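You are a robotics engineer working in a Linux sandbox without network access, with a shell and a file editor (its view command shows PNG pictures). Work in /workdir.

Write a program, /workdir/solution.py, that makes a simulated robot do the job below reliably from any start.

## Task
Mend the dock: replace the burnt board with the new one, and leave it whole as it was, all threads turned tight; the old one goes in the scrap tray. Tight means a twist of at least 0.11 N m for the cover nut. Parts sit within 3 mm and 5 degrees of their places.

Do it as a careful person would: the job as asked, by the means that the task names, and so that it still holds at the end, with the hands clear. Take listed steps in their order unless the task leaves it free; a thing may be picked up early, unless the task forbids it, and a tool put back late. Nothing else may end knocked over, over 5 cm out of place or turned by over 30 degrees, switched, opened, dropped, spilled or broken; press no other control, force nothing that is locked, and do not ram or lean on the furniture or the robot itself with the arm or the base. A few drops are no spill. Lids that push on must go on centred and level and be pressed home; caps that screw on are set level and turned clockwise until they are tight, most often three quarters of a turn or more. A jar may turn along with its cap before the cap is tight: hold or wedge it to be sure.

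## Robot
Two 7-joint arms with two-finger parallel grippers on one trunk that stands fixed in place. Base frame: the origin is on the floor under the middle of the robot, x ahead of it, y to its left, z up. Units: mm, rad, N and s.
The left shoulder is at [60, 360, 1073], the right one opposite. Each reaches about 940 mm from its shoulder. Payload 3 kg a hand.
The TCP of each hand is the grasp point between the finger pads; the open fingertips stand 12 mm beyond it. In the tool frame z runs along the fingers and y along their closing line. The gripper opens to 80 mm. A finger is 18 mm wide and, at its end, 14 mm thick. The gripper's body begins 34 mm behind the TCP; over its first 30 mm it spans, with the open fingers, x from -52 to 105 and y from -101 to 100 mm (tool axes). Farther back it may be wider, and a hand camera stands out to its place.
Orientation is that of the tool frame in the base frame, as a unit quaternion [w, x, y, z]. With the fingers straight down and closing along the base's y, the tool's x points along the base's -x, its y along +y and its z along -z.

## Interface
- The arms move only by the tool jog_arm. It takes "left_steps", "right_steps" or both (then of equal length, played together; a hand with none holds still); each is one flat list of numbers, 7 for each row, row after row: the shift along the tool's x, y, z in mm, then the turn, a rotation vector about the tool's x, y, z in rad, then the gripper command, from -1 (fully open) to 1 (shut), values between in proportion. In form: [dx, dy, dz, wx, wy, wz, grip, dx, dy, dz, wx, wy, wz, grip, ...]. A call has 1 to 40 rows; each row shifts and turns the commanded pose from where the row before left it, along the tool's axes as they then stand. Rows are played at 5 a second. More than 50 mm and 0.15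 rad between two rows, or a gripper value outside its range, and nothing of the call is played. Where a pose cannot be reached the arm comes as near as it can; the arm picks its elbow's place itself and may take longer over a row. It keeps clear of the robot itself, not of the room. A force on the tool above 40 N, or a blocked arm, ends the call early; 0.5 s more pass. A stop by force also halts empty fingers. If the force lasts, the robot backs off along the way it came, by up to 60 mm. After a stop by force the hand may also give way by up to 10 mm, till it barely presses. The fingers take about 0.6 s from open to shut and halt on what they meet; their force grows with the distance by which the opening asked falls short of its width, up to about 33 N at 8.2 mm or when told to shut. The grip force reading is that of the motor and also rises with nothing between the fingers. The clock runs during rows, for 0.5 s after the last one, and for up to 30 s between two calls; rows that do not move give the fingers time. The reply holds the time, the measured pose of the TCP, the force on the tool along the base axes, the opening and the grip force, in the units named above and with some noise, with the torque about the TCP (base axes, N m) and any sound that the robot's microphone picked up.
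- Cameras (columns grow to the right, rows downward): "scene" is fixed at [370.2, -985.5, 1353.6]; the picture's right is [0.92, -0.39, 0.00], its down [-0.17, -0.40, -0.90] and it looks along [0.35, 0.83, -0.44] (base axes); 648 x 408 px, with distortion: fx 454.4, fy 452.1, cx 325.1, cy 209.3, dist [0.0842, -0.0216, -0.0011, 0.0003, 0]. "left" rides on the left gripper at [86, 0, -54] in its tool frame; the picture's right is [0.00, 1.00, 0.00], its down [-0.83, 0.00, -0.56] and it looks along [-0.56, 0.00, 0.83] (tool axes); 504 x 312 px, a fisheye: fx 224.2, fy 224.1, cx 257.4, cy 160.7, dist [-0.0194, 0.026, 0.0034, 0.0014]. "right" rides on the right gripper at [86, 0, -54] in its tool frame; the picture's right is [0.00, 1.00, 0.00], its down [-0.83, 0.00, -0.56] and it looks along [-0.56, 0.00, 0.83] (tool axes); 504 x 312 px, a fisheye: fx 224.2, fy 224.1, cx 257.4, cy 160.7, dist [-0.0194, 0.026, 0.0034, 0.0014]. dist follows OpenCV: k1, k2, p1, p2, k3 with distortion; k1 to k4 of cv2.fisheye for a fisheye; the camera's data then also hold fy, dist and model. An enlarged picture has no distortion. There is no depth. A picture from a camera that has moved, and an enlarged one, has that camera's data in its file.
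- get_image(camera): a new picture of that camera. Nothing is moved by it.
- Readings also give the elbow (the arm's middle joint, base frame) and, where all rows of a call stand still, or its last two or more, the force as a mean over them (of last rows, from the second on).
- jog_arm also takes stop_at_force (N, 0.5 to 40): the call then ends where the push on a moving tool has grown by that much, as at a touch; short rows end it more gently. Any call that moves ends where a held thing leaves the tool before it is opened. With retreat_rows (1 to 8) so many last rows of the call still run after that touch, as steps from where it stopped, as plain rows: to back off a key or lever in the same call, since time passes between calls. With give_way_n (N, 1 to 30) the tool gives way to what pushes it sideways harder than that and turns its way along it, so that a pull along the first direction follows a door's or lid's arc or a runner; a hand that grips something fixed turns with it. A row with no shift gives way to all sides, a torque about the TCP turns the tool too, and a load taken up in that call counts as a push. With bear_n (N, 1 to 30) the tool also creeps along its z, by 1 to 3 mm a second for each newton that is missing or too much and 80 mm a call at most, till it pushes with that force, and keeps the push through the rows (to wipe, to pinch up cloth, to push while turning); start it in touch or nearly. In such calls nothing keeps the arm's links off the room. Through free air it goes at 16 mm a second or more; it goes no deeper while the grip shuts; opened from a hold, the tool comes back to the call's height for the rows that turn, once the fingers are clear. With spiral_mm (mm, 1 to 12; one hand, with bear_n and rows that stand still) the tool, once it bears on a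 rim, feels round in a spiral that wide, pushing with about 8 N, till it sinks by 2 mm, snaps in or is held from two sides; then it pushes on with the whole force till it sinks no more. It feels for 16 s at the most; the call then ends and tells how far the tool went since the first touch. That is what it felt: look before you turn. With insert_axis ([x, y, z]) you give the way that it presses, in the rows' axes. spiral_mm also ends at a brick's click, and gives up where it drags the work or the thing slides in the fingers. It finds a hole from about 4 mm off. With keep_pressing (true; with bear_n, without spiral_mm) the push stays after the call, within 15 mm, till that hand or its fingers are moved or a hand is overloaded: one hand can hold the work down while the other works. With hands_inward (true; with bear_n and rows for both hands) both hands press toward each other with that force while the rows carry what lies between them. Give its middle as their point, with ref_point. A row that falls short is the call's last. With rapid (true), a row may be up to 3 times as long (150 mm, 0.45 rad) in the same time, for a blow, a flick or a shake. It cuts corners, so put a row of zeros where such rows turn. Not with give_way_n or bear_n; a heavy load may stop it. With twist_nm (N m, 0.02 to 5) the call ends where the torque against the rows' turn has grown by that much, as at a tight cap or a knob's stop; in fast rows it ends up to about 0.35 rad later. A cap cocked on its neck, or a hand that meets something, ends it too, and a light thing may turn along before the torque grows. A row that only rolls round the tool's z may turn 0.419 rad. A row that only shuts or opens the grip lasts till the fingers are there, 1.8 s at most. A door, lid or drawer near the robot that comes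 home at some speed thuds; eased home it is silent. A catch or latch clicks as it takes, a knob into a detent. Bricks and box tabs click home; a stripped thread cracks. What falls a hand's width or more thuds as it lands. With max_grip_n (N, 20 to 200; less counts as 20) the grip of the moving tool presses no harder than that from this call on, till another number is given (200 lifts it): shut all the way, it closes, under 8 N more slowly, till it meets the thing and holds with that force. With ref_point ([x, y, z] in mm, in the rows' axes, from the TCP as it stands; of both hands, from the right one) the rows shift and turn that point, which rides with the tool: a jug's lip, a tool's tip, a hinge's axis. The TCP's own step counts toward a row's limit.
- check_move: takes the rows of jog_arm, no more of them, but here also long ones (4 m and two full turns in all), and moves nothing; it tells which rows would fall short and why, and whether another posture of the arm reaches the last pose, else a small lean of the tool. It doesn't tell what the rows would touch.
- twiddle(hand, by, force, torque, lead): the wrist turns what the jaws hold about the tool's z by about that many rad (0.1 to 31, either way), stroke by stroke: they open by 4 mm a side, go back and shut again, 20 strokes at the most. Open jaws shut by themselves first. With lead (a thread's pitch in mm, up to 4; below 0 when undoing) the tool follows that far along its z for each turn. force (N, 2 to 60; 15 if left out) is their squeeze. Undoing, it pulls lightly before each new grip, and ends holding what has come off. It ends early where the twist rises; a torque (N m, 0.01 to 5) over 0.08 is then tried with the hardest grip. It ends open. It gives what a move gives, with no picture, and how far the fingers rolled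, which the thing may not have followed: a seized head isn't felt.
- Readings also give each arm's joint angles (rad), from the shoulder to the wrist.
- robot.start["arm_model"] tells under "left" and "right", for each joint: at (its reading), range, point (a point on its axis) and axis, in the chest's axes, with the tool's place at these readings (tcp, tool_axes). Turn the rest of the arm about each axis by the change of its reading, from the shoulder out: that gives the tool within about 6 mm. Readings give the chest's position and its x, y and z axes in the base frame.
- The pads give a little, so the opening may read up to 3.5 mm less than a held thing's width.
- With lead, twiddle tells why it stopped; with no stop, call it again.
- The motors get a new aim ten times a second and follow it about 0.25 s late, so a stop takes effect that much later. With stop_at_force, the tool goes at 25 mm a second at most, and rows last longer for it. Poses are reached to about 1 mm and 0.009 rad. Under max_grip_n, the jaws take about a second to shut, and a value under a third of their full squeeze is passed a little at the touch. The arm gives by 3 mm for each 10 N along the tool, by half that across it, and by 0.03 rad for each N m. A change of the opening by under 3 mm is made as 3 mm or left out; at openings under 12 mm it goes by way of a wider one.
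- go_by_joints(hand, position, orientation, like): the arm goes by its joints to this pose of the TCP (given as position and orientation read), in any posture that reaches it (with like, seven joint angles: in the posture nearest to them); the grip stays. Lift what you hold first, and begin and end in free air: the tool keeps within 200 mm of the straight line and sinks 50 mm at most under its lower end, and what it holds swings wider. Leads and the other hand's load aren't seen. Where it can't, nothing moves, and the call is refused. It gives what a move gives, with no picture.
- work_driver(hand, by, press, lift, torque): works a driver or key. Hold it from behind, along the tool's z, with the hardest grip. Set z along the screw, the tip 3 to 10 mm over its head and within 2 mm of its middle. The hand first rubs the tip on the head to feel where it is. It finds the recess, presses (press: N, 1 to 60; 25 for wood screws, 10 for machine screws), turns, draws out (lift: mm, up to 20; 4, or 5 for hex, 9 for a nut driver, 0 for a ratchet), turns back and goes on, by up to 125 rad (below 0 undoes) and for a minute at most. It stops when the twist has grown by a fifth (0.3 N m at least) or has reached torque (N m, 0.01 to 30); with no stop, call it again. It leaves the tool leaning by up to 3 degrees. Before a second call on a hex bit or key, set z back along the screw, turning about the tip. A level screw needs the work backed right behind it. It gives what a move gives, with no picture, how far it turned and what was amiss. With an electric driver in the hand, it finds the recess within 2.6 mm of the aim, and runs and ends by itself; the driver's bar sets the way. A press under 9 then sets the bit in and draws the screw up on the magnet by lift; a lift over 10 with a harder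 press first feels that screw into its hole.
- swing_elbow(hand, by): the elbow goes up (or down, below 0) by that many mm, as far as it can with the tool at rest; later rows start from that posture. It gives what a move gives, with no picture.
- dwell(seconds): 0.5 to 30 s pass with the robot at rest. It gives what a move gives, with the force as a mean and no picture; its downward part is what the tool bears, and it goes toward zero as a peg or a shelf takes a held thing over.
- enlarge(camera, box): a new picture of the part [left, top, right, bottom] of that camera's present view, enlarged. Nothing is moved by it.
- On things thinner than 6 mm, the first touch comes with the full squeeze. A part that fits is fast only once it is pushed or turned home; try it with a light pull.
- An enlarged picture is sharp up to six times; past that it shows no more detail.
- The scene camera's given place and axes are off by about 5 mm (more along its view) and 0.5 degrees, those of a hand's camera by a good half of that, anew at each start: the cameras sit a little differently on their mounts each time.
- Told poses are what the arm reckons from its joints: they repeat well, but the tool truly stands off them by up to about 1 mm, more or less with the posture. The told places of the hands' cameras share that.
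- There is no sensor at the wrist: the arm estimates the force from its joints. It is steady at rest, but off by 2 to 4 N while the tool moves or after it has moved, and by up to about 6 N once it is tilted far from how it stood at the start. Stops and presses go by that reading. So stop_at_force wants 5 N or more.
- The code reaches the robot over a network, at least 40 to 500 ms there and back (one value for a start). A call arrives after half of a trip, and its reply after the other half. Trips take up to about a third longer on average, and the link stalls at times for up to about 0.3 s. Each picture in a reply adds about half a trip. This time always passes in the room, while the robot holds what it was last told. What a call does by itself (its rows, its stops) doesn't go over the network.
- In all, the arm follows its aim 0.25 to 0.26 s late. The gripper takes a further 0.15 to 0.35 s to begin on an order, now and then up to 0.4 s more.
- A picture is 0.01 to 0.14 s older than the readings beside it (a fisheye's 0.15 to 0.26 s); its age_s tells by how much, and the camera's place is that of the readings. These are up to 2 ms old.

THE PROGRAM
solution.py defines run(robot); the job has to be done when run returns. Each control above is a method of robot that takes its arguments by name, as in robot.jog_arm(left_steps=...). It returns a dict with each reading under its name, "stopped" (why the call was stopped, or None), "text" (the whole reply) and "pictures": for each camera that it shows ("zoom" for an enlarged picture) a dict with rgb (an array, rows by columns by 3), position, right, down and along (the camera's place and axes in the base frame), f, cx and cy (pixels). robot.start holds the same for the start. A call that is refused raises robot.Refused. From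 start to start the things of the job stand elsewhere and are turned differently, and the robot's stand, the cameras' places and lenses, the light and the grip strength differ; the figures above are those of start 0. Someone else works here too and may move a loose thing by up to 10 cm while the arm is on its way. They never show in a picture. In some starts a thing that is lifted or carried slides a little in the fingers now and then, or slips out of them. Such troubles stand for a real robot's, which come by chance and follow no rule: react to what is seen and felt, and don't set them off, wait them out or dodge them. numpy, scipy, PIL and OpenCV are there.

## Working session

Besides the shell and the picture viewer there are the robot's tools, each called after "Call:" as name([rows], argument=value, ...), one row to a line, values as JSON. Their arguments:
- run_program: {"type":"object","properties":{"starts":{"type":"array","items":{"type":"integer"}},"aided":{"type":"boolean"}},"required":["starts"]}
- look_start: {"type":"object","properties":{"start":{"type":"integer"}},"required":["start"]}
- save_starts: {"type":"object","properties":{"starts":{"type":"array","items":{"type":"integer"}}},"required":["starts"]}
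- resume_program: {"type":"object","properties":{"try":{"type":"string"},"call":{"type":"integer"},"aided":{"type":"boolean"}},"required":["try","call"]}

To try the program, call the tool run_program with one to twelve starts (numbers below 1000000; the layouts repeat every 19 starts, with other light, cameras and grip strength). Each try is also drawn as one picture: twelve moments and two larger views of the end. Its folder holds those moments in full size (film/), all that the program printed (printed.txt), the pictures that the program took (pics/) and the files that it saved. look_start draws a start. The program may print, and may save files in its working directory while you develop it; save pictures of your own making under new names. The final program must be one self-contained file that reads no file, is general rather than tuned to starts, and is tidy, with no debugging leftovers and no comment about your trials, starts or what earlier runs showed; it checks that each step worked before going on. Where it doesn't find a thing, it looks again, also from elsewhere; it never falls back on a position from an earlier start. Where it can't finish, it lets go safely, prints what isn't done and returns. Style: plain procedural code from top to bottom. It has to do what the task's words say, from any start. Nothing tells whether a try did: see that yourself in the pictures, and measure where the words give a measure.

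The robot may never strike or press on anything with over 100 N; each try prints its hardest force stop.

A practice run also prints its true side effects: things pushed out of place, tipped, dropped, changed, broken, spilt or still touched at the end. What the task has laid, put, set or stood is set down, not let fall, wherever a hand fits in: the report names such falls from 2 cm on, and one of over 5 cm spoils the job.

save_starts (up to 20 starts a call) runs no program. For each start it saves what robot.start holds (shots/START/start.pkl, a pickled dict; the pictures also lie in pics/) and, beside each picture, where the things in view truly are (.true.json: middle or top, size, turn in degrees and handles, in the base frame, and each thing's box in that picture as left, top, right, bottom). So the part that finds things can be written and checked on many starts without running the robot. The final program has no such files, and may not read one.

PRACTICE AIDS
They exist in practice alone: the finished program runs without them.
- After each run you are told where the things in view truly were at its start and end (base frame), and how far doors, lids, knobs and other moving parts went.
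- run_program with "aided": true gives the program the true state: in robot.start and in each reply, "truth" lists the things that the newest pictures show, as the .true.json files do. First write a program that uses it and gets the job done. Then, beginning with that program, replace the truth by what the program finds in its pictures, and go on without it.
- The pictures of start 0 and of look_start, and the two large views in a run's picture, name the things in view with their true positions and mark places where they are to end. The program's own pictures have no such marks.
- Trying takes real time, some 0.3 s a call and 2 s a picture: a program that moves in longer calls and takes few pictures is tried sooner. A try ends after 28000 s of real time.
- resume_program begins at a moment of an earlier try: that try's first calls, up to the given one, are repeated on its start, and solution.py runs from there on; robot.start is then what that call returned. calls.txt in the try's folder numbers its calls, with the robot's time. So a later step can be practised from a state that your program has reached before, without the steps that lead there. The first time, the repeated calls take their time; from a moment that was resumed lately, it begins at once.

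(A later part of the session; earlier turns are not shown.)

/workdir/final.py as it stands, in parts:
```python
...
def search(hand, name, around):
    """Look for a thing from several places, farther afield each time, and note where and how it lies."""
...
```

Call:
run_program(starts=[17,18,5,20,22,23,25,27,28,31,33,35], aided=true)

```text
start 17: the program ran to its end; ended at 1359 s after 445 calls; force stops 0; side effects: none; picture: runs/020_start17/film.png
truly, at the start (base frame, mm): dock housing middle [670.0, 168.0, 881.0], turned -95.0 degrees; new board middle [723.0, 297.0, 871.0], turned 40.0 degrees; dock cover middle [670.0, 168.0, 904.0], turned -95.0 degrees; cover nut middle [674.0, 224.0, 902.0], turned -95.0 degrees; cover nut middle [665.0, 112.0, 902.0], turned -95.0 degrees; scrap tray top [673.0, 1.0, 862.0], turned -93.0 degrees; scrap tray middle [673.0, 1.0, 870.0], turned -93.0 degrees; foam pad middle [690.0, 329.0, 862.0], turned -93.0 degrees; repair mat middle [682.0, 169.0, 854.0], turned -93.0 degrees; dock leaflet middle [686.0, -315.0, 983.0], turned -95.0 degrees
truly, at the end (base frame, mm): dock housing middle [668.0, 169.0, 881.0], turned -94.0 degrees; dock cover middle [668.0, 169.0, 904.0], turned -94.0 degrees; cover nut middle [672.0, 225.0, 902.0], turned -111.0 degrees; cover nut middle [660.0, 212.0, 902.0], turned -157.0 degrees; burnt board middle [677.0, -4.0, 870.0], turned -89.0 degrees; scrap tray top [674.0, 1.0, 862.0], turned -93.0 degrees; dock leaflet middle [686.0, -315.0, 983.0], turned -95.0 degrees; foam pad middle [689.0, 329.0, 862.0], turned -94.0 degrees
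truly, parts that move: escape key switch slides from 0 (shut) to 0 (open) mm: -0 at the start, -0 to -0 on the way, -0 at the end; tilde key switch slides from 0 (shut) to 0 (open) mm: -0 at the start, -0 to -0 on the way, -0 at the end; rewind key switch slides from 0 (shut) to 0 (open) mm: -0 at the start, -0 to -0 on the way, -0 at the end; tab key switch slides from 0 (shut) to 0 (open) mm: -0 at the start, -0 to -0 on the way, -0 at the end; menu key switch slides from 0 (shut) to 0 (open) mm: -0 at the start, -0 to -0 on the way, -0 at the end; quote key switch slides from 0 (shut) to 0 (open) mm: -0 at the start, -0 to -0 on the way, -0 at the end; up key switch slides from 0 (shut) to 0 (open) mm: -0 at the start, -0 to -0 on the way, -0 at the end; quieter key switch slides from 0 (shut) to 0 (open) mm: -0 at the start, -0 to -0 on the way, -0 at the end
DROP ('right nut', ('unscrew', 'right nut')) row 5 at 658.8 190.9 935.4 y70.6 t0.3 c77
Setback: the right nut slipped out of the fingers.
DROP ('new board', ('fit', 'new board')) row 1 at 714.6 279.7 909.8 y23.2 t7.3 c213
Setback: the new board slipped out of the fingers.
DROP ('cover', ('fit', 'cover')) row 3 at 667.8 432.6 899.1 y-94.6 t0.1 c297
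Setback: the cover slipped out of the fingers.
DROP ('left nut', ('screw_on', 'left nut')) row 5 at 661.5 241.9 925.5 y-45.0 t0.3 c346
Setback: the left nut slipped out of the fingers.
DROP ('right nut', ('screw_on', 'right nut')) row 14 at 661.6 192.0 935.4 y0.1 t0.2 c431
Setback: the right nut slipped out of the fingers.
Stopped: no hand can take the right nut where it lies. Not done: tighten the right nut; check the scrap tray.
real 1428

start 18: the program ran to its end; ended at 722 s after 183 calls; force stops 0; side effects: none; picture: runs/020_start18/film.png
truly, at the start (base frame, mm): dock housing middle [617.0, -7.0, 881.0], turned -84.0 degrees; new board middle [584.0, 159.0, 872.0], turned 159.0 degrees; dock cover middle [617.0, -7.0, 904.0], turned -84.0 degrees; cover nut middle [611.0, 49.0, 902.0], turned -84.0 degrees; cover nut middle [623.0, -62.0, 902.0], turned -84.0 degrees; scrap tray top [616.0, -155.0, 862.0], turned -89.0 degrees; dock leaflet middle [645.0, -481.0, 983.0], turned -92.0 degrees; scrap tray middle [616.0, -155.0, 870.0], turned -89.0 degrees; foam pad middle [608.0, 172.0, 862.0], turned -89.0 degrees; printed spacer block middle [820.0, 250.0, 857.0], turned -85.0 degrees; cover glass middle [820.0, 410.0, 851.0], turned -94.0 degrees; soldering iron cord middle [901.0, -447.0, 857.0]; repair mat middle [612.0, 13.0, 854.0], turned -89.0 degrees
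truly, at the end (base frame, mm): dock housing middle [617.0, -6.0, 881.0], turned -83.0 degrees; new board middle [585.0, 160.0, 872.0], turned 162.0 degrees; shield can middle [588.0, 123.0, 883.0], turned -66.0 degrees; dock cover middle [617.0, 285.0, 869.0], turned -83.0 degrees; cover nut middle [565.0, 79.0, 863.0], turned -103.0 degrees; cover nut middle [664.0, 167.0, 863.0], turned -95.0 degrees; burnt board middle [625.0, -159.0, 870.0], turned -90.0 degrees; scrap tray top [616.0, -155.0, 862.0], turned -89.0 degrees; dock leaflet middle [645.0, -481.0, 983.0], turned -92.0 degrees
truly, parts that move: escape key switch slides from 0 (shut) to 0 (open) mm: -0 at the start, -0 to -0 on the way, -0 at the end; tilde key switch slides from 0 (shut) to 0 (open) mm: -0 at the start, -0 to -0 on the way, -0 at the end; rewind key switch slides from 0 (shut) to 0 (open) mm: -0 at the start, -0 to -0 on the way, -0 at the end; tab key switch slides from 0 (shut) to 0 (open) mm: -0 at the start, -0 to -0 on the way, -0 at the end; quote key switch slides from 0 (shut) to 0 (open) mm: -0 at the start, -0 to -0 on the way, -0 at the end; function key switch slides from 0 (shut) to 0 (open) mm: -0 at the start, -0 to -0 on the way, -0 at the end; shift key switch slides from 0 (shut) to 0 (open) mm: -0 at the start, -0 to -0 on the way, -0 at the end; menu key switch slides from 0 (shut) to 0 (open) mm: -0 at the start, -0 to -0 on the way, -0 at the end
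DROP ('left nut', ('unscrew', 'left nut')) row 12 at 561.7 82.9 914.6 y-23.5 t0.3 c50
Setback: the left nut slipped out of the fingers.
DROP ('cover', ('set_aside', 'cover')) row 28 at 618.7 307.0 893.9 y-83.4 t0.1 c105
Setback: the cover slipped out of the fingers.
DROP ('shield', ('set_aside', 'shield')) row 14 at 597.9 134.4 921.6 y-83.5 t0.2 c127
Setback: the shield slipped out of the fingers.
Setback: the fingers met something on their way down to the new board.
Stopped: no hand can take the new board where it lies. Not done: fit the new board; put back the shield; put back the cover; tighten the left nut; tighten the right nut; check the scrap tray.
real 841

start 5: the program ran to its end; ended at 1070 s after 375 calls; force stops 0; side effects: none; picture: runs/020_start5/film.png
truly, at the start (base frame, mm): dock housing middle [612.0, 59.0, 881.0], turned -96.0 degrees; new board middle [630.0, 251.0, 872.0], turned -40.0 degrees; dock cover middle [612.0, 59.0, 904.0], turned -96.0 degrees; cover nut middle [618.0, 115.0, 902.0], turned -96.0 degrees; cover nut middle [607.0, 4.0, 902.0], turned -96.0 degrees; scrap tray top [594.0, -91.0, 862.0], turned 90.0 degrees; foam pad middle [616.0, 201.0, 862.0], turned -91.0 degrees; scrap tray middle [594.0, -91.0, 870.0], turned 90.0 degrees; printed spacer block middle [820.0, 250.0, 857.0], turned -85.0 degrees; cover glass middle [820.0, 410.0, 851.0], turned -94.0 degrees; repair mat middle [614.0, 41.0, 854.0], turned -91.0 degrees; dock leaflet middle [616.0, -490.0, 983.0], turned -91.0 degrees; needle file middle [781.0, 9.0, 855.0], turned -90.0 degrees; steel parts dish middle [950.0, 250.0, 871.0], turned -90.0 degrees; sanding block middle [940.0, 390.0, 865.0], turned -86.0 degrees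; keyboard circuit board middle [846.0, 23.0, 857.0], turned -88.0 degrees
truly, at the end (base frame, mm): dock housing middle [612.0, 60.0, 881.0], turned -95.0 degrees; dock cover middle [612.0, 61.0, 904.0], turned -95.0 degrees; cover nut middle [567.0, 147.0, 863.0], turned -110.0 degrees; cover nut middle [572.0, 169.0, 863.0], turned -139.0 degrees; burnt board middle [597.0, -94.0, 870.0], turned -97.0 degrees; scrap tray top [594.0, -90.0, 862.0], turned 90.0 degrees; dock leaflet middle [616.0, -490.0, 983.0], turned -91.0 degrees
truly, parts that move: escape key switch slides from 0 (shut) to 0 (open) mm: -0 at the start, -0 to -0 on the way, -0 at the end; tilde key switch slides from 0 (shut) to 0 (open) mm: -0 at the start, -0 to -0 on the way, -0 at the end; tab key switch slides from 0 (shut) to 0 (open) mm: -0 at the start, -0 to -0 on the way, -0 at the end; quote key switch slides from 0 (shut) to 0 (open) mm: -0 at the start, -0 to -0 on the way, -0 at the end; menu key switch slides from 0 (shut) to 0 (open) mm: -0 at the start, -0 to -0 on the way, -0 at the end; one key switch slides from 0 (shut) to 0 (open) mm: -0 at the start, -0 to -0 on the way, -0 at the end; down key switch slides from 0 (shut) to 0 (open) mm: -0 at the start, -0 to -0 on the way, -0 at the end
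DROP ('left nut', ('unscrew', 'left nut')) row 16 at 558.2 152.3 915.9 y-30.3 t0.3 c49
Setback: the left nut slipped out of the fingers.
DROP ('cover', ('set_aside', 'cover')) row 9 at 632.4 188.7 934.5 y-95.5 t0.1 c106
Setback: the cover slipped out of the fingers.
DROP ('new board', ('fit', 'new board')) row 5 at 623.4 184.9 907.4 y-60.0 t6.7 c208
Setback: the new board slipped out of the fingers.
Setback: the left nut lies otherwise than planned for.
DROP ('left nut', ('screw_on', 'left nut')) row 2 at 581.4 155.7 902.9 y-90.0 t0.3 c332
Setback: the left nut slipped out of the fingers.
Setback: the left nut lies otherwise than planned for.
Setback: the fingers met something on their way down to the left nut.
Stopped: no hand can take the left nut where it lies. Not done: tighten the left nut; tighten the right nut; check the scrap tray.
real 1112

start 20: the program ran to its end; ended at 1527 s after 416 calls; force stops 0; side effects: none; picture: runs/020_start20/film.png
truly, at the start (base frame, mm): dock housing middle [653.0, 141.0, 881.0], turned -95.0 degrees; new board middle [640.0, 359.0, 866.0], turned -21.0 degrees; dock cover middle [653.0, 141.0, 904.0], turned -95.0 degrees; cover nut middle [658.0, 196.0, 902.0], turned -95.0 degrees; cover nut middle [648.0, 85.0, 902.0], turned -95.0 degrees; scrap tray top [611.0, -26.0, 862.0], turned -152.0 degrees; scrap tray middle [611.0, -26.0, 870.0], turned -152.0 degrees; foam pad middle [633.0, 287.0, 862.0], turned -90.0 degrees; dock leaflet middle [629.0, -429.0, 983.0], turned -89.0 degrees; repair mat middle [634.0, 127.0, 854.0], turned -90.0 degrees; front panel middle [880.0, 17.0, 856.0], turned -86.0 degrees; needle file middle [781.0, 109.0, 855.0], turned -90.0 degrees
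truly, at the end (base frame, mm): dock housing middle [651.0, 141.0, 881.0], turned -96.0 degrees; dock cover middle [651.0, 141.0, 904.0], turned -96.0 degrees; cover nut middle [657.0, 197.0, 902.0], turned -138.0 degrees; cover nut middle [645.0, 85.0, 902.0], turned -166.0 degrees; burnt board middle [606.0, -27.0, 870.0], turned -105.0 degrees; scrap tray top [612.0, -26.0, 862.0], turned -152.0 degrees; dock leaflet middle [629.0, -429.0, 983.0], turned -89.0 degrees; foam pad middle [633.0, 287.0, 862.0], turned -90.0 degrees
truly, parts that move: tilde key switch slides from 0 (shut) to 0 (open) mm: -0 at the start, -0 to -0 on the way, -0 at the end; escape key switch slides from 0 (shut) to 0 (open) mm: -0 at the start, -0 to -0 on the way, -0 at the end; quote key switch slides from 0 (shut) to 0 (open) mm: -0 at the start, -0 to -0 on the way, -0 at the end; function key switch slides from 0 (shut) to 0 (open) mm: -0 at the start, -0 to -0 on the way, -0 at the end; tab key switch slides from 0 (shut) to 0 (open) mm: -0 at the start, -0 to -0 on the way, -0 at the end; rewind key switch slides from 0 (shut) to 0 (open) mm: -0 at the start, -0 to -0 on the way, -0 at the end; menu key switch slides from 0 (shut) to 0 (open) mm: -0 at the start, -0 to -0 on the way, -0 at the end; one key switch slides from 0 (shut) to 0 (open) mm: -0 at the start, -0 to -0 on the way, -0 at the end
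DROP ('left nut', ('unscrew', 'left nut')) row 3 at 626.3 179.5 934.6 y79.6 t0.5 c47
Setback: the left nut slipped out of the fingers.
DROP ('shield', ('fit', 'shield')) row 18 at 614.9 387.1 902.7 y-96.2 t0.3 c228
Setback: the shield slipped out of the fingers.
DROP ('cover', ('fit', 'cover')) row 19 at 676.6 240.5 936.3 y-95.8 t0.1 c282
Setback: the cover slipped out of the fingers.
The dock is mended.
real 1642

start 22: the program ran to its end; ended at 837 s after 241 calls; force stops 0; side effects: none; picture: runs/020_start22/film.png
truly, at the start (base frame, mm): dock housing middle [744.0, 137.0, 881.0], turned -85.0 degrees; new board middle [788.0, 355.0, 866.0], turned 14.0 degrees; dock cover middle [744.0, 137.0, 904.0], turned -85.0 degrees; cover nut middle [739.0, 193.0, 902.0], turned -85.0 degrees; cover nut middle [749.0, 81.0, 902.0], turned -85.0 degrees; scrap tray top [746.0, -9.0, 862.0], turned 179.0 degrees; foam pad middle [723.0, 290.0, 862.0], turned -88.0 degrees; scrap tray middle [746.0, -9.0, 870.0], turned 179.0 degrees; dock leaflet middle [721.0, -356.0, 983.0], turned -89.0 degrees; repair mat middle [728.0, 130.0, 854.0], turned -88.0 degrees
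truly, at the end (base frame, mm): dock housing middle [743.0, 137.0, 881.0], turned -85.0 degrees; new board middle [788.0, 355.0, 866.0], turned 14.0 degrees; shield can middle [725.0, 263.0, 883.0], turned -85.0 degrees; dock cover middle [715.0, 325.0, 877.0], turned -85.0 degrees; cover nut middle [658.0, 176.0, 863.0], turned 131.0 degrees; cover nut middle [658.0, 42.0, 863.0], turned -84.0 degrees; burnt board middle [741.0, 97.0, 894.0], turned -89.0 degrees; scrap tray top [746.0, -9.0, 862.0], turned 179.0 degrees; dock leaflet middle [721.0, -356.0, 983.0], turned -89.0 degrees
truly, parts that move: function key switch slides from 0 (shut) to 0 (open) mm: -0 at the start, -0 to -0 on the way, -0 at the end; quote key switch slides from 0 (shut) to 0 (open) mm: -0 at the start, -0 to -0 on the way, -0 at the end; tilde key switch slides from 0 (shut) to 0 (open) mm: -0 at the start, -0 to -0 on the way, -0 at the end; shift key switch slides from 0 (shut) to 0 (open) mm: -0 at the start, -0 to -0 on the way, -0 at the end; tab key switch slides from 0 (shut) to 0 (open) mm: -0 at the start, -0 to -0 on the way, -0 at the end; escape key switch slides from 0 (shut) to 0 (open) mm: -0 at the start, -0 to -0 on the way, -0 at the end; a key switch slides from 0 (shut) to 0 (open) mm: -0 at the start, -0 to -0 on the way, -0 at the end; one key switch slides from 0 (shut) to 0 (open) mm: -0 at the start, -0 to -0 on the way, -0 at the end
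DROP ('left nut', ('unscrew', 'left nut')) row 8 at 676.5 154.4 917.6 y29.7 t0.1 c48
Setback: the left nut slipped out of the fingers.
DROP ('right nut', ('unscrew', 'right nut')) row 13 at 654.3 40.5 883.7 y-0.1 t0.3 c79
Setback: the right nut slipped out of the fingers.
DROP ('cover', ('set_aside', 'cover')) row 19 at 710.9 353.9 896.2 y-85.1 t0.3 c105
Setback: the cover slipped out of the fingers.
DROP ('shield', ('set_aside', 'shield')) row 15 at 723.0 287.6 926.9 y-85.2 t0.1 c127
Setback: the shield slipped out of the fingers.
DROP ('burnt board', ('scrap', 'burnt board')) row 7 at 737.5 61.9 932.8 y-87.1 t0.2 c156
Setback: the burnt board slipped out of the fingers.
Stopped: the burnt board was not found. Not done: scrap the burnt board; fit the new board; put back the shield; put back the cover; tighten the left nut; tighten the right nut; check the scrap tray.
real 978

start 23: the program ran to its end; ended at 945 s after 325 calls; force stops 0; side effects: none; picture: runs/020_start23/film.png
truly, at the start (base frame, mm): dock housing middle [794.0, 198.0, 881.0], turned -90.0 degrees; new board middle [867.0, 351.0, 866.0], turned -77.0 degrees; dock cover middle [794.0, 198.0, 904.0], turned -90.0 degrees; cover nut middle [793.0, 254.0, 902.0], turned -90.0 degrees; cover nut middle [794.0, 142.0, 902.0], turned -90.0 degrees; scrap tray top [768.0, 50.0, 862.0], turned -175.0 degrees; dock leaflet middle [771.0, -380.0, 983.0], turned -91.0 degrees; foam pad middle [791.0, 332.0, 862.0], turned -94.0 degrees; scrap tray middle [768.0, 50.0, 870.0], turned -175.0 degrees; repair mat middle [781.0, 173.0, 854.0], turned -94.0 degrees
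truly, at the end (base frame, mm): dock housing middle [794.0, 198.0, 881.0], turned -89.0 degrees; dock cover middle [794.0, 199.0, 904.0], turned -89.0 degrees; cover nut middle [770.0, 561.0, 858.0], turned 180.0 degrees; cover nut middle [728.0, 293.0, 863.0], turned -141.0 degrees; burnt board middle [755.0, 49.0, 870.0], turned -91.0 degrees; scrap tray top [768.0, 50.0, 862.0], turned -175.0 degrees; dock leaflet middle [771.0, -380.0, 983.0], turned -91.0 degrees
truly, parts that move: escape key switch slides from 0 (shut) to 0 (open) mm: -0 at the start, -0 to -0 on the way, -0 at the end; tilde key switch slides from 0 (shut) to 0 (open) mm: -0 at the start, -0 to -0 on the way, -0 at the end; tab key switch slides from 0 (shut) to 0 (open) mm: -0 at the start, -0 to -0 on the way, -0 at the end; rewind key switch slides from 0 (shut) to 0 (open) mm: -0 at the start, -0 to -0 on the way, -0 at the end; quote key switch slides from 0 (shut) to 0 (open) mm: -0 at the start, -0 to -0 on the way, -0 at the end; menu key switch slides from 0 (shut) to 0 (open) mm: -0 at the start, -0 to -0 on the way, -0 at the end; up key switch slides from 0 (shut) to 0 (open) mm: -0 at the start, -0 to -0 on the way, -0 at the end; quieter key switch slides from 0 (shut) to 0 (open) mm: -0 at the start, -0 to -0 on the way, -0 at the end
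DROP ('left nut', ('unscrew', 'left nut')) row 5 at 749.0 210.9 935.6 y50.6 t0.4 c49
Setback: the left nut slipped out of the fingers.
DROP ('burnt board', ('scrap', 'burnt board')) row 18 at 755.9 51.5 911.1 y-90.3 t0.2 c159
Setback: the burnt board slipped out of the fingers.
DROP ('shield', ('fit', 'shield')) row 8 at 740.4 350.8 908.1 y-89.6 t0.2 c210
Setback: the shield slipped out of the fingers.
Setback: the shield slipped out of the fingers.
Setback: the left nut did not stay where it was to be turned over.
Stopped: there is no free place for the left nut. Not done: tighten the left nut; tighten the right nut; check the scrap tray.
real 1058

start 25: the program ran to its end; ended at 1200 s after 372 calls; force stops 0; side effects: none; picture: runs/020_start25/film.png
truly, at the start (base frame, mm): dock housing middle [674.0, 34.0, 881.0], turned -93.0 degrees; new board middle [774.0, -7.0, 864.0], turned -166.0 degrees; dock cover middle [674.0, 34.0, 904.0], turned -93.0 degrees; cover nut middle [677.0, 90.0, 902.0], turned -93.0 degrees; cover nut middle [671.0, -22.0, 902.0], turned -93.0 degrees; scrap tray top [720.0, -134.0, 862.0], turned 61.0 degrees; foam pad middle [689.0, 162.0, 862.0], turned -94.0 degrees; scrap tray middle [720.0, -134.0, 870.0], turned 61.0 degrees; printed spacer block middle [870.0, 250.0, 857.0], turned -85.0 degrees; cover glass middle [870.0, 410.0, 851.0], turned -94.0 degrees; repair mat middle [676.0, 3.0, 854.0], turned -94.0 degrees; dock leaflet middle [681.0, -497.0, 983.0], turned -89.0 degrees; audio board middle [860.0, 570.0, 853.0], turned -96.0 degrees
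truly, at the end (base frame, mm): dock housing middle [674.0, 34.0, 881.0], turned -93.0 degrees; dock cover middle [675.0, 35.0, 904.0], turned -93.0 degrees; cover nut middle [652.0, 119.0, 863.0], turned -130.0 degrees; cover nut middle [602.0, -104.0, 863.0], turned -96.0 degrees; burnt board middle [719.0, -133.0, 870.0], turned 105.0 degrees; scrap tray top [720.0, -134.0, 862.0], turned 61.0 degrees; dock leaflet middle [681.0, -497.0, 983.0], turned -89.0 degrees
truly, parts that move: escape key switch slides from 0 (shut) to 0 (open) mm: -0 at the start, -0 to -0 on the way, -0 at the end; tilde key switch slides from 0 (shut) to 0 (open) mm: -0 at the start, -0 to -0 on the way, -0 at the end; tab key switch slides from 0 (shut) to 0 (open) mm: -0 at the start, -0 to -0 on the way, -0 at the end; quote key switch slides from 0 (shut) to 0 (open) mm: -0 at the start, -0 to -0 on the way, -0 at the end; rewind key switch slides from 0 (shut) to 0 (open) mm: -0 at the start, -0 to -0 on the way, -0 at the end; shift key switch slides from 0 (shut) to 0 (open) mm: -0 at the start, -0 to -0 on the way, -0 at the end; function key switch slides from 0 (shut) to 0 (open) mm: -0 at the start, -0 to -0 on the way, -0 at the end; menu key switch slides from 0 (shut) to 0 (open) mm: -0 at the start, -0 to -0 on the way, -0 at the end
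DROP ('left nut', ('unscrew', 'left nut')) row 21 at 625.8 148.4 883.2 y-45.0 t0.1 c89
Setback: the left nut slipped out of the fingers.
DROP ('new board', ('fit', 'new board')) row 12 at 674.1 33.1 917.0 y86.9 t10.2 c236
Setback: the new board slipped out of the fingers.
DROP ('shield', ('fit', 'shield')) row 7 at 634.4 195.9 907.3 y-93.1 t0.4 c259
Setback: the shield slipped out of the fingers.
DROP ('left nut', ('screw_on', 'left nut')) row 5 at 662.1 107.9 924.8 y-45.0 t0.3 c343
Setback: the left nut slipped out of the fingers.
Setback: the fingers met something on their way down to the left nut.
Stopped: no hand can take the left nut where it lies. Not done: tighten the left nut; tighten the right nut; check the scrap tray.
real 1320

start 27: the program ran to its end; ended at 563 s after 102 calls; force stops 0; side effects: none; picture: runs/020_start27/film.png
truly, at the start (base frame, mm): dock housing middle [721.0, 21.0, 881.0], turned -90.0 degrees; new board middle [727.0, 281.0, 858.0], turned -156.0 degrees; dock cover middle [721.0, 21.0, 904.0], turned -90.0 degrees; cover nut middle [721.0, 77.0, 902.0], turned -90.0 degrees; cover nut middle [720.0, -35.0, 902.0], turned -90.0 degrees; scrap tray top [690.0, -135.0, 862.0], turned 71.0 degrees; scrap tray middle [690.0, -135.0, 870.0], turned 71.0 degrees; foam pad middle [745.0, 162.0, 862.0], turned -92.0 degrees; dock leaflet middle [750.0, -512.0, 983.0], turned -91.0 degrees; repair mat middle [738.0, 2.0, 854.0], turned -92.0 degrees
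truly, at the end (base frame, mm): dock housing middle [721.0, 21.0, 881.0], turned -90.0 degrees; new board middle [727.0, 281.0, 858.0], turned -156.0 degrees; dock cover middle [721.0, 21.0, 904.0], turned -90.0 degrees; cover nut middle [697.0, 120.0, 863.0], turned -95.0 degrees; cover nut middle [708.0, 84.0, 905.0], turned -52.0 degrees; scrap tray top [690.0, -135.0, 862.0], turned 71.0 degrees; dock leaflet middle [750.0, -512.0, 983.0], turned -91.0 degrees
truly, parts that move: tilde key switch slides from 0 (shut) to 0 (open) mm: -0 at the start, -0 to -0 on the way, -0 at the end; escape key switch slides from 0 (shut) to 0 (open) mm: -0 at the start, -0 to -0 on the way, -0 at the end; quote key switch slides from 0 (shut) to 0 (open) mm: -0 at the start, -0 to -0 on the way, -0 at the end; tab key switch slides from 0 (shut) to 0 (open) mm: -0 at the start, -0 to -0 on the way, -0 at the end; function key switch slides from 0 (shut) to 0 (open) mm: -0 at the start, -0 to -0 on the way, -0 at the end; shift key switch slides from 0 (shut) to 0 (open) mm: -0 at the start, -0 to -0 on the way, -0 at the end; control key switch slides from 0 (shut) to 0 (open) mm: -0 at the start, -0 to -0 on the way, -0 at the end
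DROP ('left nut', ('unscrew', 'left nut')) row 14 at 691.8 125.4 887.2 y-16.9 t0.2 c50
Setback: the left nut slipped out of the fingers.
DROP ('right nut', ('unscrew', 'right nut')) row 11 at 710.8 101.5 926.6 y31.7 t0.5 c85
Setback: the right nut slipped out of the fingers.
Stopped: no hand can take the right nut where it lies. Not done: unscrew the right nut; lift off the cover; lift off the shield; scrap the burnt board; fit the new board; put back the shield; put back the cover; tighten the left nut; tighten the right nut; check the scrap tray.
real 669

start 28: the program ran to its end; ended at 1697 s after 520 calls; force stops 0; side effects: none; picture: runs/020_start28/film.png
truly, at the start (base frame, mm): dock housing middle [605.0, 75.0, 881.0], turned -92.0 degrees; new board middle [503.0, 164.0, 866.0], turned 142.0 degrees; dock cover middle [605.0, 75.0, 904.0], turned -92.0 degrees; cover nut middle [607.0, 131.0, 902.0], turned -92.0 degrees; cover nut middle [603.0, 19.0, 902.0], turned -92.0 degrees; scrap tray top [591.0, -127.0, 862.0], turned -90.0 degrees; scrap tray middle [591.0, -127.0, 870.0], turned -90.0 degrees; dock leaflet middle [585.0, -510.0, 983.0], turned -90.0 degrees; foam pad middle [591.0, 201.0, 862.0], turned -90.0 degrees; repair mat middle [591.0, 41.0, 854.0], turned -90.0 degrees; front panel middle [830.0, -83.0, 856.0], turned -86.0 degrees; needle file middle [731.0, 9.0, 855.0], turned -90.0 degrees; antistatic zip bag middle [869.0, -84.0, 857.0], turned -86.0 degrees; soldering mat middle [866.0, -83.0, 853.0], turned -90.0 degrees; keyboard circuit board middle [796.0, 23.0, 857.0], turned -88.0 degrees; soldering iron cord middle [851.0, -447.0, 857.0]
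truly, at the end (base frame, mm): dock housing middle [604.0, 80.0, 881.0], turned -93.0 degrees; dock cover middle [604.0, 80.0, 904.0], turned -94.0 degrees; cover nut middle [607.0, 136.0, 902.0], turned -114.0 degrees; cover nut middle [601.0, 24.0, 902.0], turned -143.0 degrees; burnt board middle [600.0, -131.0, 870.0], turned -93.0 degrees; scrap tray top [591.0, -126.0, 862.0], turned -90.0 degrees; dock leaflet middle [585.0, -510.0, 983.0], turned -90.0 degrees
truly, parts that move: escape key switch slides from 0 (shut) to 0 (open) mm: -0 at the start, -0 to -0 on the way, -0 at the end; tilde key switch slides from 0 (shut) to 0 (open) mm: -0 at the start, -0 to -0 on the way, -0 at the end; rewind key switch slides from 0 (shut) to 0 (open) mm: -0 at the start, -0 to -0 on the way, -0 at the end; tab key switch slides from 0 (shut) to 0 (open) mm: -0 at the start, -0 to -0 on the way, -0 at the end; menu key switch slides from 0 (shut) to 0 (open) mm: -0 at the start, -0 to -0 on the way, -0 at the end; one key switch slides from 0 (shut) to 0 (open) mm: -0 at the start, -0 to -0 on the way, -0 at the end; quote key switch slides from 0 (shut) to 0 (open) mm: -0 at the start, -0 to -0 on the way, -0 at the end; up key switch slides from 0 (shut) to 0 (open) mm: -0 at the start, -0 to -0 on the way, -0 at the end
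13.8 t0.2 c47
Setback: the left nut slipped out of the fingers.
DROP ('cover', ('set_aside', 'cover')) row 21 at 604.0 310.1 893.8 y-91.9 t0.2 c101
Setback: the cover slipped out of the fingers.
DROP ('shield', ('set_aside', 'shield')) row 4 at 612.0 123.5 943.3 y-91.9 t0.2 c123
Setback: the shield slipped out of the fingers.
DROP ('shield', ('fit', 'shield')) row 16 at 627.5 212.0 923.4 y-92.3 t0.2 c246
Setback: the shield slipped out of the fingers.
DROP ('left nut', ('screw_on', 'left nut')) row 6 at 524.7 154.3 888.6 y-0.1 t10.0 c409
Setback: the left nut slipped out of the fingers.
Setback: the left hand did not get through.
Setback: the left hand did not get through.
Setback: the left hand did not get through.
Setback: the left hand did not get through.
Setback: the left hand did not get through.
Setback: the left hand did not get through.
Setback: the left hand did not get through.
Setback: the left hand did not get through.
Setback: the left hand did not get through.
Setback: the left hand did not get through.
Setback: the left hand did not get through.
Setback: the left hand did not get through.
Stopped: the burnt board could not be handled. Not done: check the scrap tray.
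real 1911

start 31: the program ran to its end; ended at 760 s after 206 calls; force stops 0; side effects: none; picture: runs/020_start31/film.png
truly, at the start (base frame, mm): dock housing middle [711.0, 174.0, 881.0], turned -85.0 degrees; new board middle [683.0, 303.0, 871.0], turned -176.0 degrees; dock cover middle [711.0, 174.0, 904.0], turned -85.0 degrees; cover nut middle [706.0, 230.0, 902.0], turned -85.0 degrees; cover nut middle [716.0, 119.0, 902.0], turned -85.0 degrees; scrap tray top [697.0, 27.0, 862.0], turned -91.0 degrees; dock leaflet middle [711.0, -383.0, 983.0], turned -90.0 degrees; scrap tray middle [697.0, 27.0, 870.0], turned -91.0 degrees; foam pad middle [701.0, 355.0, 862.0], turned -91.0 degrees; repair mat middle [699.0, 195.0, 854.0], turned -91.0 degrees
truly, at the end (base frame, mm): dock housing middle [710.0, 175.0, 881.0], turned -85.0 degrees; new board middle [683.0, 304.0, 871.0], turned -178.0 degrees; shield can middle [684.0, 271.0, 893.0], turned 91.0 degrees; dock cover middle [739.0, 518.0, 861.0], turned -85.0 degrees; cover nut middle [653.0, 138.0, 863.0], turned -52.0 degrees; cover nut middle [621.0, 79.0, 863.0], turned -90.0 degrees; burnt board middle [702.0, 21.0, 870.0], turned -95.0 degrees; scrap tray top [697.0, 27.0, 862.0], turned -91.0 degrees; dock leaflet middle [711.0, -383.0, 983.0], turned -90.0 degrees; foam pad middle [701.0, 356.0, 862.0], turned -91.0 degrees
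truly, parts that move: tilde key switch slides from 0 (shut) to 0 (open) mm: -0 at the start, -0 to -0 on the way, -0 at the end; escape key switch slides from 0 (shut) to 0 (open) mm: -0 at the start, -0 to -0 on the way, -0 at the end; tab key switch slides from 0 (shut) to 0 (open) mm: -0 at the start, -0 to -0 on the way, -0 at the end; quote key switch slides from 0 (shut) to 0 (open) mm: -0 at the start, -0 to -0 on the way, -0 at the end; shift key switch slides from 0 (shut) to 0 (open) mm: -0 at the start, -0 to -0 on the way, -0 at the end; function key switch slides from 0 (shut) to 0 (open) mm: -0 at the start, -0 to -0 on the way, -0 at the end; rewind key switch slides from 0 (shut) to 0 (open) mm: -0 at the start, -0 to -0 on the way, -0 at the end; one key switch slides from 0 (shut) to 0 (open) mm: -0 at the start, -0 to -0 on the way, -0 at the end
DROP ('left nut', ('unscrew', 'left nut')) row 10 at 647.7 126.1 917.6 y36.3 t0.3 c50
Setback: the left nut slipped out of the fingers.
Setback: the shield slipped out of the fingers.
Setback: the shield slipped out of the fingers.
Stopped: no hand can take the new board where it lies. Not done: fit the new board; put back the shield; put back the cover; tighten the left nut; tighten the right nut; check the scrap tray.
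real 927

start 33: the program ran to its end; ended at 2045 s after 659 calls; force stops 0; side effects: none; picture: runs/020_start33/film.png
truly, at the start (base frame, mm): dock housing middle [699.0, 82.0, 881.0], turned -88.0 degrees; new board middle [747.0, 255.0, 871.0], turned -35.0 degrees; dock cover middle [699.0, 82.0, 904.0], turned -88.0 degrees; cover nut middle [698.0, 138.0, 902.0], turned -88.0 degrees; cover nut middle [701.0, 26.0, 902.0], turned -88.0 degrees; scrap tray top [716.0, -69.0, 862.0], turned -164.0 degrees; scrap tray middle [716.0, -69.0, 870.0], turned -164.0 degrees; foam pad middle [709.0, 244.0, 862.0], turned -90.0 degrees; dock leaflet middle [689.0, -397.0, 983.0], turned -89.0 degrees; repair mat middle [708.0, 84.0, 854.0], turned -90.0 degrees
truly, at the end (base frame, mm): dock housing middle [697.0, 82.0, 881.0], turned -89.0 degrees; dock cover middle [698.0, 81.0, 904.0], turned -89.0 degrees; cover nut middle [696.0, 138.0, 902.0], turned 111.0 degrees; cover nut middle [699.0, 26.0, 902.0], turned -169.0 degrees; burnt board middle [699.0, -74.0, 870.0], turned -74.0 degrees; scrap tray top [716.0, -69.0, 862.0], turned -164.0 degrees; dock leaflet middle [689.0, -397.0, 983.0], turned -89.0 degrees
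truly, parts that move: function key switch slides from 0 (shut) to 0 (open) mm: -0 at the start, -0 to -0 on the way, -0 at the end; quote key switch slides from 0 (shut) to 0 (open) mm: -0 at the start, -0 to -0 on the way, -0 at the end; shift key switch slides from 0 (shut) to 0 (open) mm: -0 at the start, -0 to -0 on the way, -0 at the end; tilde key switch slides from 0 (shut) to 0 (open) mm: -0 at the start, -0 to -0 on the way, -0 at the end; tab key switch slides from 0 (shut) to 0 (open) mm: -0 at the start, -0 to -0 on the way, -0 at the end; escape key switch slides from 0 (shut) to 0 (open) mm: -0 at the start, -0 to -0 on the way, -0 at the end; a key switch slides from 0 (shut) to 0 (open) mm: -0 at the start, -0 to -0 on the way, -0 at the end; control key switch slides from 0 (shut) to 0 (open) mm: -0 at the start, -0 to -0 on the way, -0 at the end
DROP ('left nut', ('unscrew', 'left nut')) row 12 at 660.9 174.1 916.7 y-0.6 t0.4 c51
Setback: the left nut slipped out of the fingers.
DROP ('right nut', ('unscrew', 'right nut')) row 4 at 689.3 93.6 935.9 y57.6 t0.4 c82
Setback: the right nut slipped out of the fingers.
DROP ('cover', ('set_aside', 'cover')) row 7 at 678.4 186.1 934.7 y-87.7 t0.5 c139
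Setback: the cover slipped out of the fingers.
DROP ('shield', ('set_aside', 'shield')) row 13 at 722.8 206.1 918.5 y-88.1 t0.4 c182
Setback: the shield slipped out of the fingers.
Setback: the tray was not where it had been seen.
DROP ('shield', ('fit', 'shield')) row 2 at 716.4 167.2 947.4 y-88.8 t5.1 c307
Setback: the shield slipped out of the fingers.
Setback: the shield slipped out of the fingers.
DROP ('left nut', ('screw_on', 'left nut')) row 5 at 665.0 258.8 887.3 y-5.6 t4.3 c415
Setback: the left nut slipped out of the fingers.
DROP ('right nut', ('screw_on', 'right nut')) row 32 at 694.2 455.4 885.3 y87.4 t0.3 c524
Setback: the right nut slipped out of the fingers.
Setback: the right nut slipped out of the fingers.
The dock is mended.
real 1962

start 35: the program ran to its end; ended at 742 s after 198 calls; force stops 0; side effects: none; picture: runs/020_start35/film.png
truly, at the start (base frame, mm): dock housing middle [634.0, 76.0, 881.0], turned -96.0 degrees; new board middle [585.0, 273.0, 866.0], turned -117.0 degrees; dock cover middle [634.0, 76.0, 904.0], turned -96.0 degrees; cover nut middle [640.0, 132.0, 902.0], turned -96.0 degrees; cover nut middle [628.0, 20.0, 902.0], turned -96.0 degrees; scrap tray top [649.0, -98.0, 862.0], turned 107.0 degrees; foam pad middle [619.0, 204.0, 862.0], turned -91.0 degrees; scrap tray middle [649.0, -98.0, 870.0], turned 107.0 degrees; dock leaflet middle [637.0, -430.0, 983.0], turned -94.0 degrees; repair mat middle [618.0, 44.0, 854.0], turned -91.0 degrees; needle file middle [781.0, 9.0, 855.0], turned -90.0 degrees; printed spacer block middle [820.0, 250.0, 857.0], turned -85.0 degrees
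truly, at the end (base frame, mm): dock housing middle [633.0, 76.0, 881.0], turned -96.0 degrees; new board middle [585.0, 273.0, 866.0], turned -117.0 degrees; shield can middle [586.0, 305.0, 875.0], turned -89.0 degrees; dock cover middle [665.0, 277.0, 871.0], turned -96.0 degrees; cover nut middle [539.0, 76.0, 866.0], turned -90.0 degrees; cover nut middle [555.0, 160.0, 863.0], turned -142.0 degrees; burnt board middle [649.0, -102.0, 870.0], turned -85.0 degrees; scrap tray top [649.0, -98.0, 862.0], turned 107.0 degrees; dock leaflet middle [637.0, -430.0, 983.0], turned -94.0 degrees
truly, parts that move: escape key switch slides from 0 (shut) to 0 (open) mm: -0 at the start, -0 to -0 on the way, -0 at the end; tilde key switch slides from 0 (shut) to 0 (open) mm: -0 at the start, -0 to -0 on the way, -0 at the end; rewind key switch slides from 0 (shut) to 0 (open) mm: -0 at the start, -0 to -0 on the way, -0 at the end; tab key switch slides from 0 (shut) to 0 (open) mm: -0 at the start, -0 to -0 on the way, -0 at the end; quote key switch slides from 0 (shut) to 0 (open) mm: -0 at the start, -0 to -0 on the way, -0 at the end; menu key switch slides from 0 (shut) to 0 (open) mm: -0 at the start, -0 to -0 on the way, -0 at the end; one key switch slides from 0 (shut) to 0 (open) mm: -0 at the start, -0 to -0 on the way, -0 at the end; up key switch slides from 0 (shut) to 0 (open) mm: -0 at the start, -0 to -0 on the way, -0 at the end
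DROP ('left nut', ('unscrew', 'left nut')) row 5 at 579.8 99.7 933.3 y35.3 t0.3 c50
Setback: the left nut slipped out of the fingers.
DROP ('cover', ('set_aside', 'cover')) row 20 at 669.7 295.2 892.7 y-95.8 t0.2 c135
Setback: the cover slipped out of the fingers.
DROP ('shield', ('set_aside', 'shield')) row 24 at 570.6 330.0 912.4 y-96.2 t0.4 c157
Setback: the shield slipped out of the fingers.
Stopped: no hand can take the new board where it lies. Not done: fit the new board; put back the shield; put back the cover; tighten the left nut; tighten the right nut; check the scrap tray.
real 873
```

```bash
cd /workdir && cp -r src dev/src_v3 && for s in 28; do grep -n "did not get through" -B8 runs/020_start$s/log.txt | head -40 | cut -c1-200; done; tail -4 runs/020_start28/calls.txt; echo; grep -h "left the tool\|held thing" -B3 runs/01[789]_*/log.txt runs/020_*/log.txt | grep -v "^--" | grep "held thing" -B1 | cut -c1-150 | head -40
```

```text
311-1620.8  twiddle 31 None 15.708 601.9 23.6 910.4 y99.7 t0.3 27.3
312-1645.3  twiddle 31 the twist at the wrist rose to the torque asked for 2.199 602.4 24.0 910.4 y-165.6 t0.6 26.3
313-1652.7    fit v145 cover 604.1 80.4 894.4 y-94.2 t0.3 s0.96
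314-1660.6    fit v146+147 left nut 601.0 24.2 898.8 y-94.4 t0.1 s0.90
315-1660.6 screw_on -> True
316-1660.6 > search left tray [ 590.24 -125.97  858.4 ] c494
317-1665.8    stop:  ['left hand out of reach, approached as far as the arm can'] 537.3 -81.4 1048.7 y-0.6 t0.3 80.1 F [1.4, 0.4, -1.7]
318-1666.8    stop:  ['left hand out of reach, approached as far as the arm can'] 536.9 -81.7 1048.7 y-0.6 t0.3 80.1 F [1.7, 0.6, -1.3]
319:Setback: the left hand did not get through.
320-1666.8 > search left tray [ 590.24 -125.97  858.4 ] c497
321-1668.1    stop:  ['left hand out of reach, approached as far as the arm can'] 536.9 -81.6 1050.5 y-0.6 t0.3 80.1 F [1.1, 1.0, -1.4]
322-1669.1    stop:  ['left hand out of reach, approached as far as the arm can'] 536.6 -83.0 1050.7 y-0.1 t0.3 80.1 F [1.3, 0.8, -1.1]
323:Setback: the left hand did not get through.
324-1669.1 > search left tray [ 590.24 -125.97  858.4 ] c499
325-1670.3    stop:  ['left hand out of reach, approached as far as the arm can'] 536.3 -83.4 1051.2 y-0.1 t0.3 80.1 F [0.8, -0.2, -0.8]
326-1671.3    stop:  ['left hand out of reach, approached as far as the arm can'] 536.0 -83.6 1051.3 y-0.1 t0.6 80.1 F [1.2, -0.8, -0.5]
327:Setback: the left hand did not get through.
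328-1671.3 > search left tray [ 590.24 -125.97  858.4 ] c501
329-1672.5    stop:  ['left hand out of reach, approached as far as the arm can'] 536.2 -83.5 1051.3 y-0.1 t0.6 80.1 F [1.2, -0.6, -0.8]
330-1673.5    stop:  ['left hand out of reach, approached as far as the arm can'] 536.2 -83.5 1052.5 y0.3 t0.6 80.1 F [1.1, -0.5, -0.3]
331:Setback: the left hand did not get through.
332-1673.5 > search left tray [ 590.24 -125.97  858.4 ] c503
333-1674.8    stop:  ['left hand out of reach, approached as far as the arm can'] 535.4 -84.2 1052.4 y0.3 t0.6 80.1 F [1.1, -0.6, -0.3]
334-1675.8    stop:  ['left hand out of reach, approached as far as the arm can'] 535.4 -84.1 1052.4 y0.3 t0.6 80.1 F [1.1, -0.4, -0.4]
335:Setback: the left hand did not get through.
336-1675.8 > search left tray [ 590.24 -125.97  858.4 ] c505
337-1677.0    stop:  ['left hand out of reach, approached as far as the arm can'] 535.2 -85.5 1052.2 y0.3 t0.6 80.1 F [1.0, -0.5, 0.3]
338-1678.0    stop:  ['left hand out of reach, approached as far as the arm can'] 535.2 -85.4 1052.2 y0.3 t0.6 80.1 F [1.0, -0.4, 0.3]
339:Setback: the left hand did not get through.
340-1678.0 > search left tray [ 590.24 -125.97  858.4 ] c507
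341-1679.2    stop:  ['left hand out of reach, approached as far as the arm can'] 535.2 -85.4 1052.2 y0.3 t0.6 80.1 F [1.1, -0.5, 0.2]
342-1680.2    stop:  ['left hand out of reach, approached as far as the arm can'] 534.3 -85.9 1052.2 y0.9 t1.2 80.1 F [0.3, -1.2, 0.2]
343:Setback: the left hand did not get through.
344-1680.2 > search left tray [ 590.24 -125.97  858.4 ] c509
345-1681.4    stop:  ['left hand out of reach, approached as far as the arm can'] 534.3 -86.0 1052.2 y0.9 t1.2 80.1 F [0.3, -1.2, 0.2]
346-1682.4    stop:  ['left hand out of reach, approached as far as the arm can'] 534.3 -86.0 1053.3 y0.9 t1.2 80.1 F [0.3, -0.7, 0.1]
347:Setback: the left hand did not get through.
348-1682.4 > search left tray [ 590.24 -125.97  858.4 ] c511
349-1683.6    stop:  ['left hand out of reach, approached as far as the arm can'] 534.3 -86.0 1053.2 y0.9 t1.2 80.1 F [0.3, -0.6, 0.0]
350-1684.6    stop:  ['left hand out of reach, approached as far as the arm can'] 535.1 -87.0 1053.4 y0.9 t1.2 80.1 F [0.1, -0.8, 0.1]
517 1689.3 s jog_arm
518 1690.6 s jog_arm
519 1691.6 s jog_arm
520 1697.2 s jog_arm

 629.6   > set_down left [562.0 251.5 851.6 y-97.0 t0.0] c124
 631.4      stop: the held thing left the tool; the commanded pose is now the   635.1 -33.5 945.2 y-96.9 t0.2 41.4 F [0.7, 0.0, -1.5]
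--
 960.5   close_range_bias left left nut -> [0.0 0.1 0.1 y0.0 t0.0]
 966.2    stop: the held thing left the tool; the commanded pose is now the   658.3 39.2 914.8 y0.3 t0.3 0.0 F [-0.7, -1.1, -1.9]
--
 846.6  > fit_in_dock left shield c227
 848.6     stop: the held thing left the tool; the commanded pose is now the   614.9 387.1 902.7 y-96.2 t0.3 7.6 F [0.2, 0.3, 0.0]
--
 769.4  > fit_in_dock left shield c231
 771.0     stop: the held thing left the tool; the commanded pose is now the   748.4 327.3 908.4 y-89.4 t0.1 5.9 F [-0.5, -0.8, -1.4]
--
 601.8   > set_down left [626.0 487.8 851.1 y-85.0 t0.0] c129
 603.3      stop: the held thing left the tool; the commanded pose is now the   704.5 197.6 944.2 y-85.4 t0.2 11.7 F [1.0, 0.0, -0.1]
--
 664.5   > set_down left [638.0 505.8 851.0 y-85.0 t0.0] c159
 668.2      stop: the held thing left the tool; the commanded pose is now the   662.3 277.7 941.6 y10.9 t0.3 0.0 F [1.4, 1.9, 0.0]
--
1041.2  > fit_in_dock left shield c332
1042.6     stop: the held thing left the tool; the commanded pose is now the   711.9 200.8 940.0 y-84.4 t5.8 0.0 F [1.0, 0.0, 0.1]
--
1777.9    > set_down left [685.4 466.4 851.4 y90.0 t0.0] c603
1782.6       stop: the held thing left the tool; the commanded pose is now the   733.9 473.0 886.2 y-54.7 t0.3 0.0 F [1.6, 1.3, -1.8]
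```

```bash
cd /workdir && cat dev/sv.py; for s in 25 5; do echo "== $s"; tail -14 runs/020_start$s/log.txt | cut -c1-190; done
```

```text
# sv.py OUT run:n,n,... [run:n..]  -> sheet of views with their best fit
exec(open('/workdir/dev/vt.py').read())
ims=[];raw='raw' in sys.argv;size=480
for a in sys.argv[2:]:
    if ':' not in a: continue
    run,ns=a.split(':');meta=runviews(run)
    for n in map(int,ns.split(',')):
        m=meta[n];v=mv(m)
        it=[]
        if m['fits'] and not raw:
            b=max(m['fits'],key=lambda f:f['score']);it=[(model_of(b['name']),b['pose'])]
            if m['load'] and m['load']!=b['name'] and not('nut' in m['load'] and 'nut' in b['name']): v=masked(m)
        if raw: v['seen'][:]=1
        im=overlay(v,it,crop=False);s=min(640/im.shape[1],size/im.shape[0]);im=cv2.resize(im,None,fx=s,fy=s,interpolation=cv2.INTER_AREA)
        o=np.zeros((size,640,3),np.uint8);o[:im.shape[0],:im.shape[1]]=im[:size,:640];cv2.putText(o,run[-7:]+' v%d'%n,(5,size-8),0,0.6,(0,255,255),1);ims.append(o)
sheet(ims,sys.argv[1],min(3,len(ims)) if len(ims)!=4 else 2)
== 25
1144.3 > screw_on left nut c353
1150.7    fit v119 cover 674.5 35.6 892.8 y-93.0 t0.5 s0.96
1150.7  > move_to_spot left nut 3 ways c355
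1163.2   choose_spot left nut 3 ways None  None -> ({left turn270 op30 odd1.5 tilt6}, [643.8 179.5 858.3 y90.0 t0.0])
1173.5     fit v122+123 left nut 651.5 120.0 858.4 y0.0 t0.0 s0.80
1173.5     fit v122+123 left nut 651.5 120.0 858.4 y0.0 t0.0 s0.80
1173.5   > close_on left nut {left turn270 op30 odd1.5 tilt6} [643.8 179.5 858.3 y90.0 t0.0] False c363
1185.2       stop: touch  651.2 120.9 878.5 y-89.8 t6.1 30.0 F [-0.3, 1.4, 3.0]
1185.2    lower left [651.5 120.6 871.9 y-90.0 t6.0] -> 6.59
Setback: the fingers met something on their way down to the left nut.
1187.1 > screw_on left nut c369
1190.0    fit v124 cover 674.6 35.3 892.7 y-93.1 t0.3 s0.95
Stopped: no hand can take the left nut where it lies. Not done: tighten the left nut; tighten the right nut; check the scrap tray.
1190.0 > park left c371
== 5
Setback: the left nut lies otherwise than planned for.
1024.3 > screw_on left nut c356
1027.8    fit v113 cover 612.4 61.5 893.0 y-95.1 t0.5 s0.98
1036.1    fit v114+115 stud 617.2 116.6 896.6 y-95.4 t0.0 s0.88
1046.2    fit v116+117 left nut 571.8 169.5 858.3 y0.0 t0.0 s0.87
1046.2  > close_on left nut {left turn315 op30 odd0.0 tilt0} [571.8 169.5 858.3 y0.0 t0.0] True c366
1055.0     stop: touch  572.2 169.5 881.1 y-44.9 t0.3 29.9 F [1.5, 0.8, 3.6]
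1056.2      stop: touch  572.1 169.6 881.1 y-44.9 t0.3 29.9 F [1.4, 1.2, 3.4]
1056.2   lower left [571.8 169.5 871.8 y-45.0 t0.0] -> 9.29
Setback: the fingers met something on their way down to the left nut.
1057.7 > screw_on left nut c372
1060.7    fit v118 cover 612.1 61.3 893.0 y-95.1 t0.5 s0.97
Stopped: no hand can take the left nut where it lies. Not done: tighten the left nut; tighten the right nut; check the scrap tray.
1060.7 > park left c374
```

```bash
cd /workdir && cat > /tmp/t.py <<'EOF'
import glob,re
for d in sorted(glob.glob('runs/01[5-9]_*'))+sorted(glob.glob('runs/020_*')):
    try: L=open(d+'/log.txt').read().split('\n')
    except: continue
    cur=None;out=[]
    for l in L:
        m=re.search(r'> close_on (.*?) \{',l)
        if m: cur=m.group(1);t0=float(l[:6])
        m=re.search(r'hold .* change \[(.*)\]',l)
        if m:
            v=[float(x) for x in m.group(1).split()]
            if max(abs(v[0]),abs(v[2]))>1.8 or abs(v[4])>3: out.append('%s slide x%.1f z%.1f p%.1f @%.0f'%(cur,v[0],v[2],v[4],float(l[:6])-t0))
        if 'held thing left' in l: out.append('%s OUT @%.1f'%(cur,float(l[:6])-t0))
        m=re.search(r'lower \w+ \[.*\] -> (-?[\d.]+)',l)
        if m and 'set_down' in last and abs(float(m.group(1)))>3.5: out.append('%s setdown %.1f'%(cur,float(m.group(1))))
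        if '> ' in l and not '->' in l: last=l
    print(d[5:],out)
EOF
python3 /tmp/t.py
```

```text
017_start1 ['new board slide x-0.6 z-4.4 p1.6 @23']
017_start10 ['cover setdown 4.5', 'cover slide x-0.1 z-8.1 p-0.1 @21']
017_start15 []
017_start3 ['new board slide x-0.4 z-5.4 p3.6 @18', 'cover slide x0.2 z-11.4 p-0.3 @22']
018_start0 ['cover setdown 3.8']
018_start11 []
018_start15 []
018_start2 ['cover setdown 4.1', 'shield OUT @17.4', 'shield slide x-0.6 z-2.1 p-0.1 @24', 'cover slide x-0.2 z-6.1 p-0.2 @44']
018_start6 ['cover setdown 3.9']
018_start7 []
019_start10 ['cover setdown 4.5']
019_start11 ['shield slide x1.6 z0.1 p-3.5 @38', 'cover slide x0.8 z-5.2 p-0.0 @23', 'left nut OUT @15.7']
019_start12 ['cover slide x-0.4 z-4.5 p-0.1 @22']
019_start13 ['cover setdown 9.7']
019_start14 ['cover setdown 7.2', 'shield setdown 7.4']
019_start15 []
019_start16 []
019_start4 ['shield setdown 5.7']
019_start5 ['None setdown 3.5']
019_start7 ['cover setdown 4.5']
019_start8 ['shield slide x-2.3 z0.9 p5.1 @44']
019_start9 ['cover setdown 4.1']
020_start17 []
020_start18 []
020_start20 ['shield OUT @17.2', 'shield slide x-0.0 z-1.9 p0.1 @22']
020_start22 []
020_start23 ['shield OUT @14.6']
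020_start25 []
020_start27 []
020_start28 []
020_start31 ['shield OUT @14.7', 'shield OUT @17.2']
020_start33 ['new board slide x0.3 z-3.4 p1.3 @18', 'shield OUT @16.4', 'right nut OUT @19.9']
020_start35 []
020_start5 ['shield slide x-0.1 z-2.4 p-0.2 @20', 'cover slide x0.1 z-2.3 p0.1 @22']
```

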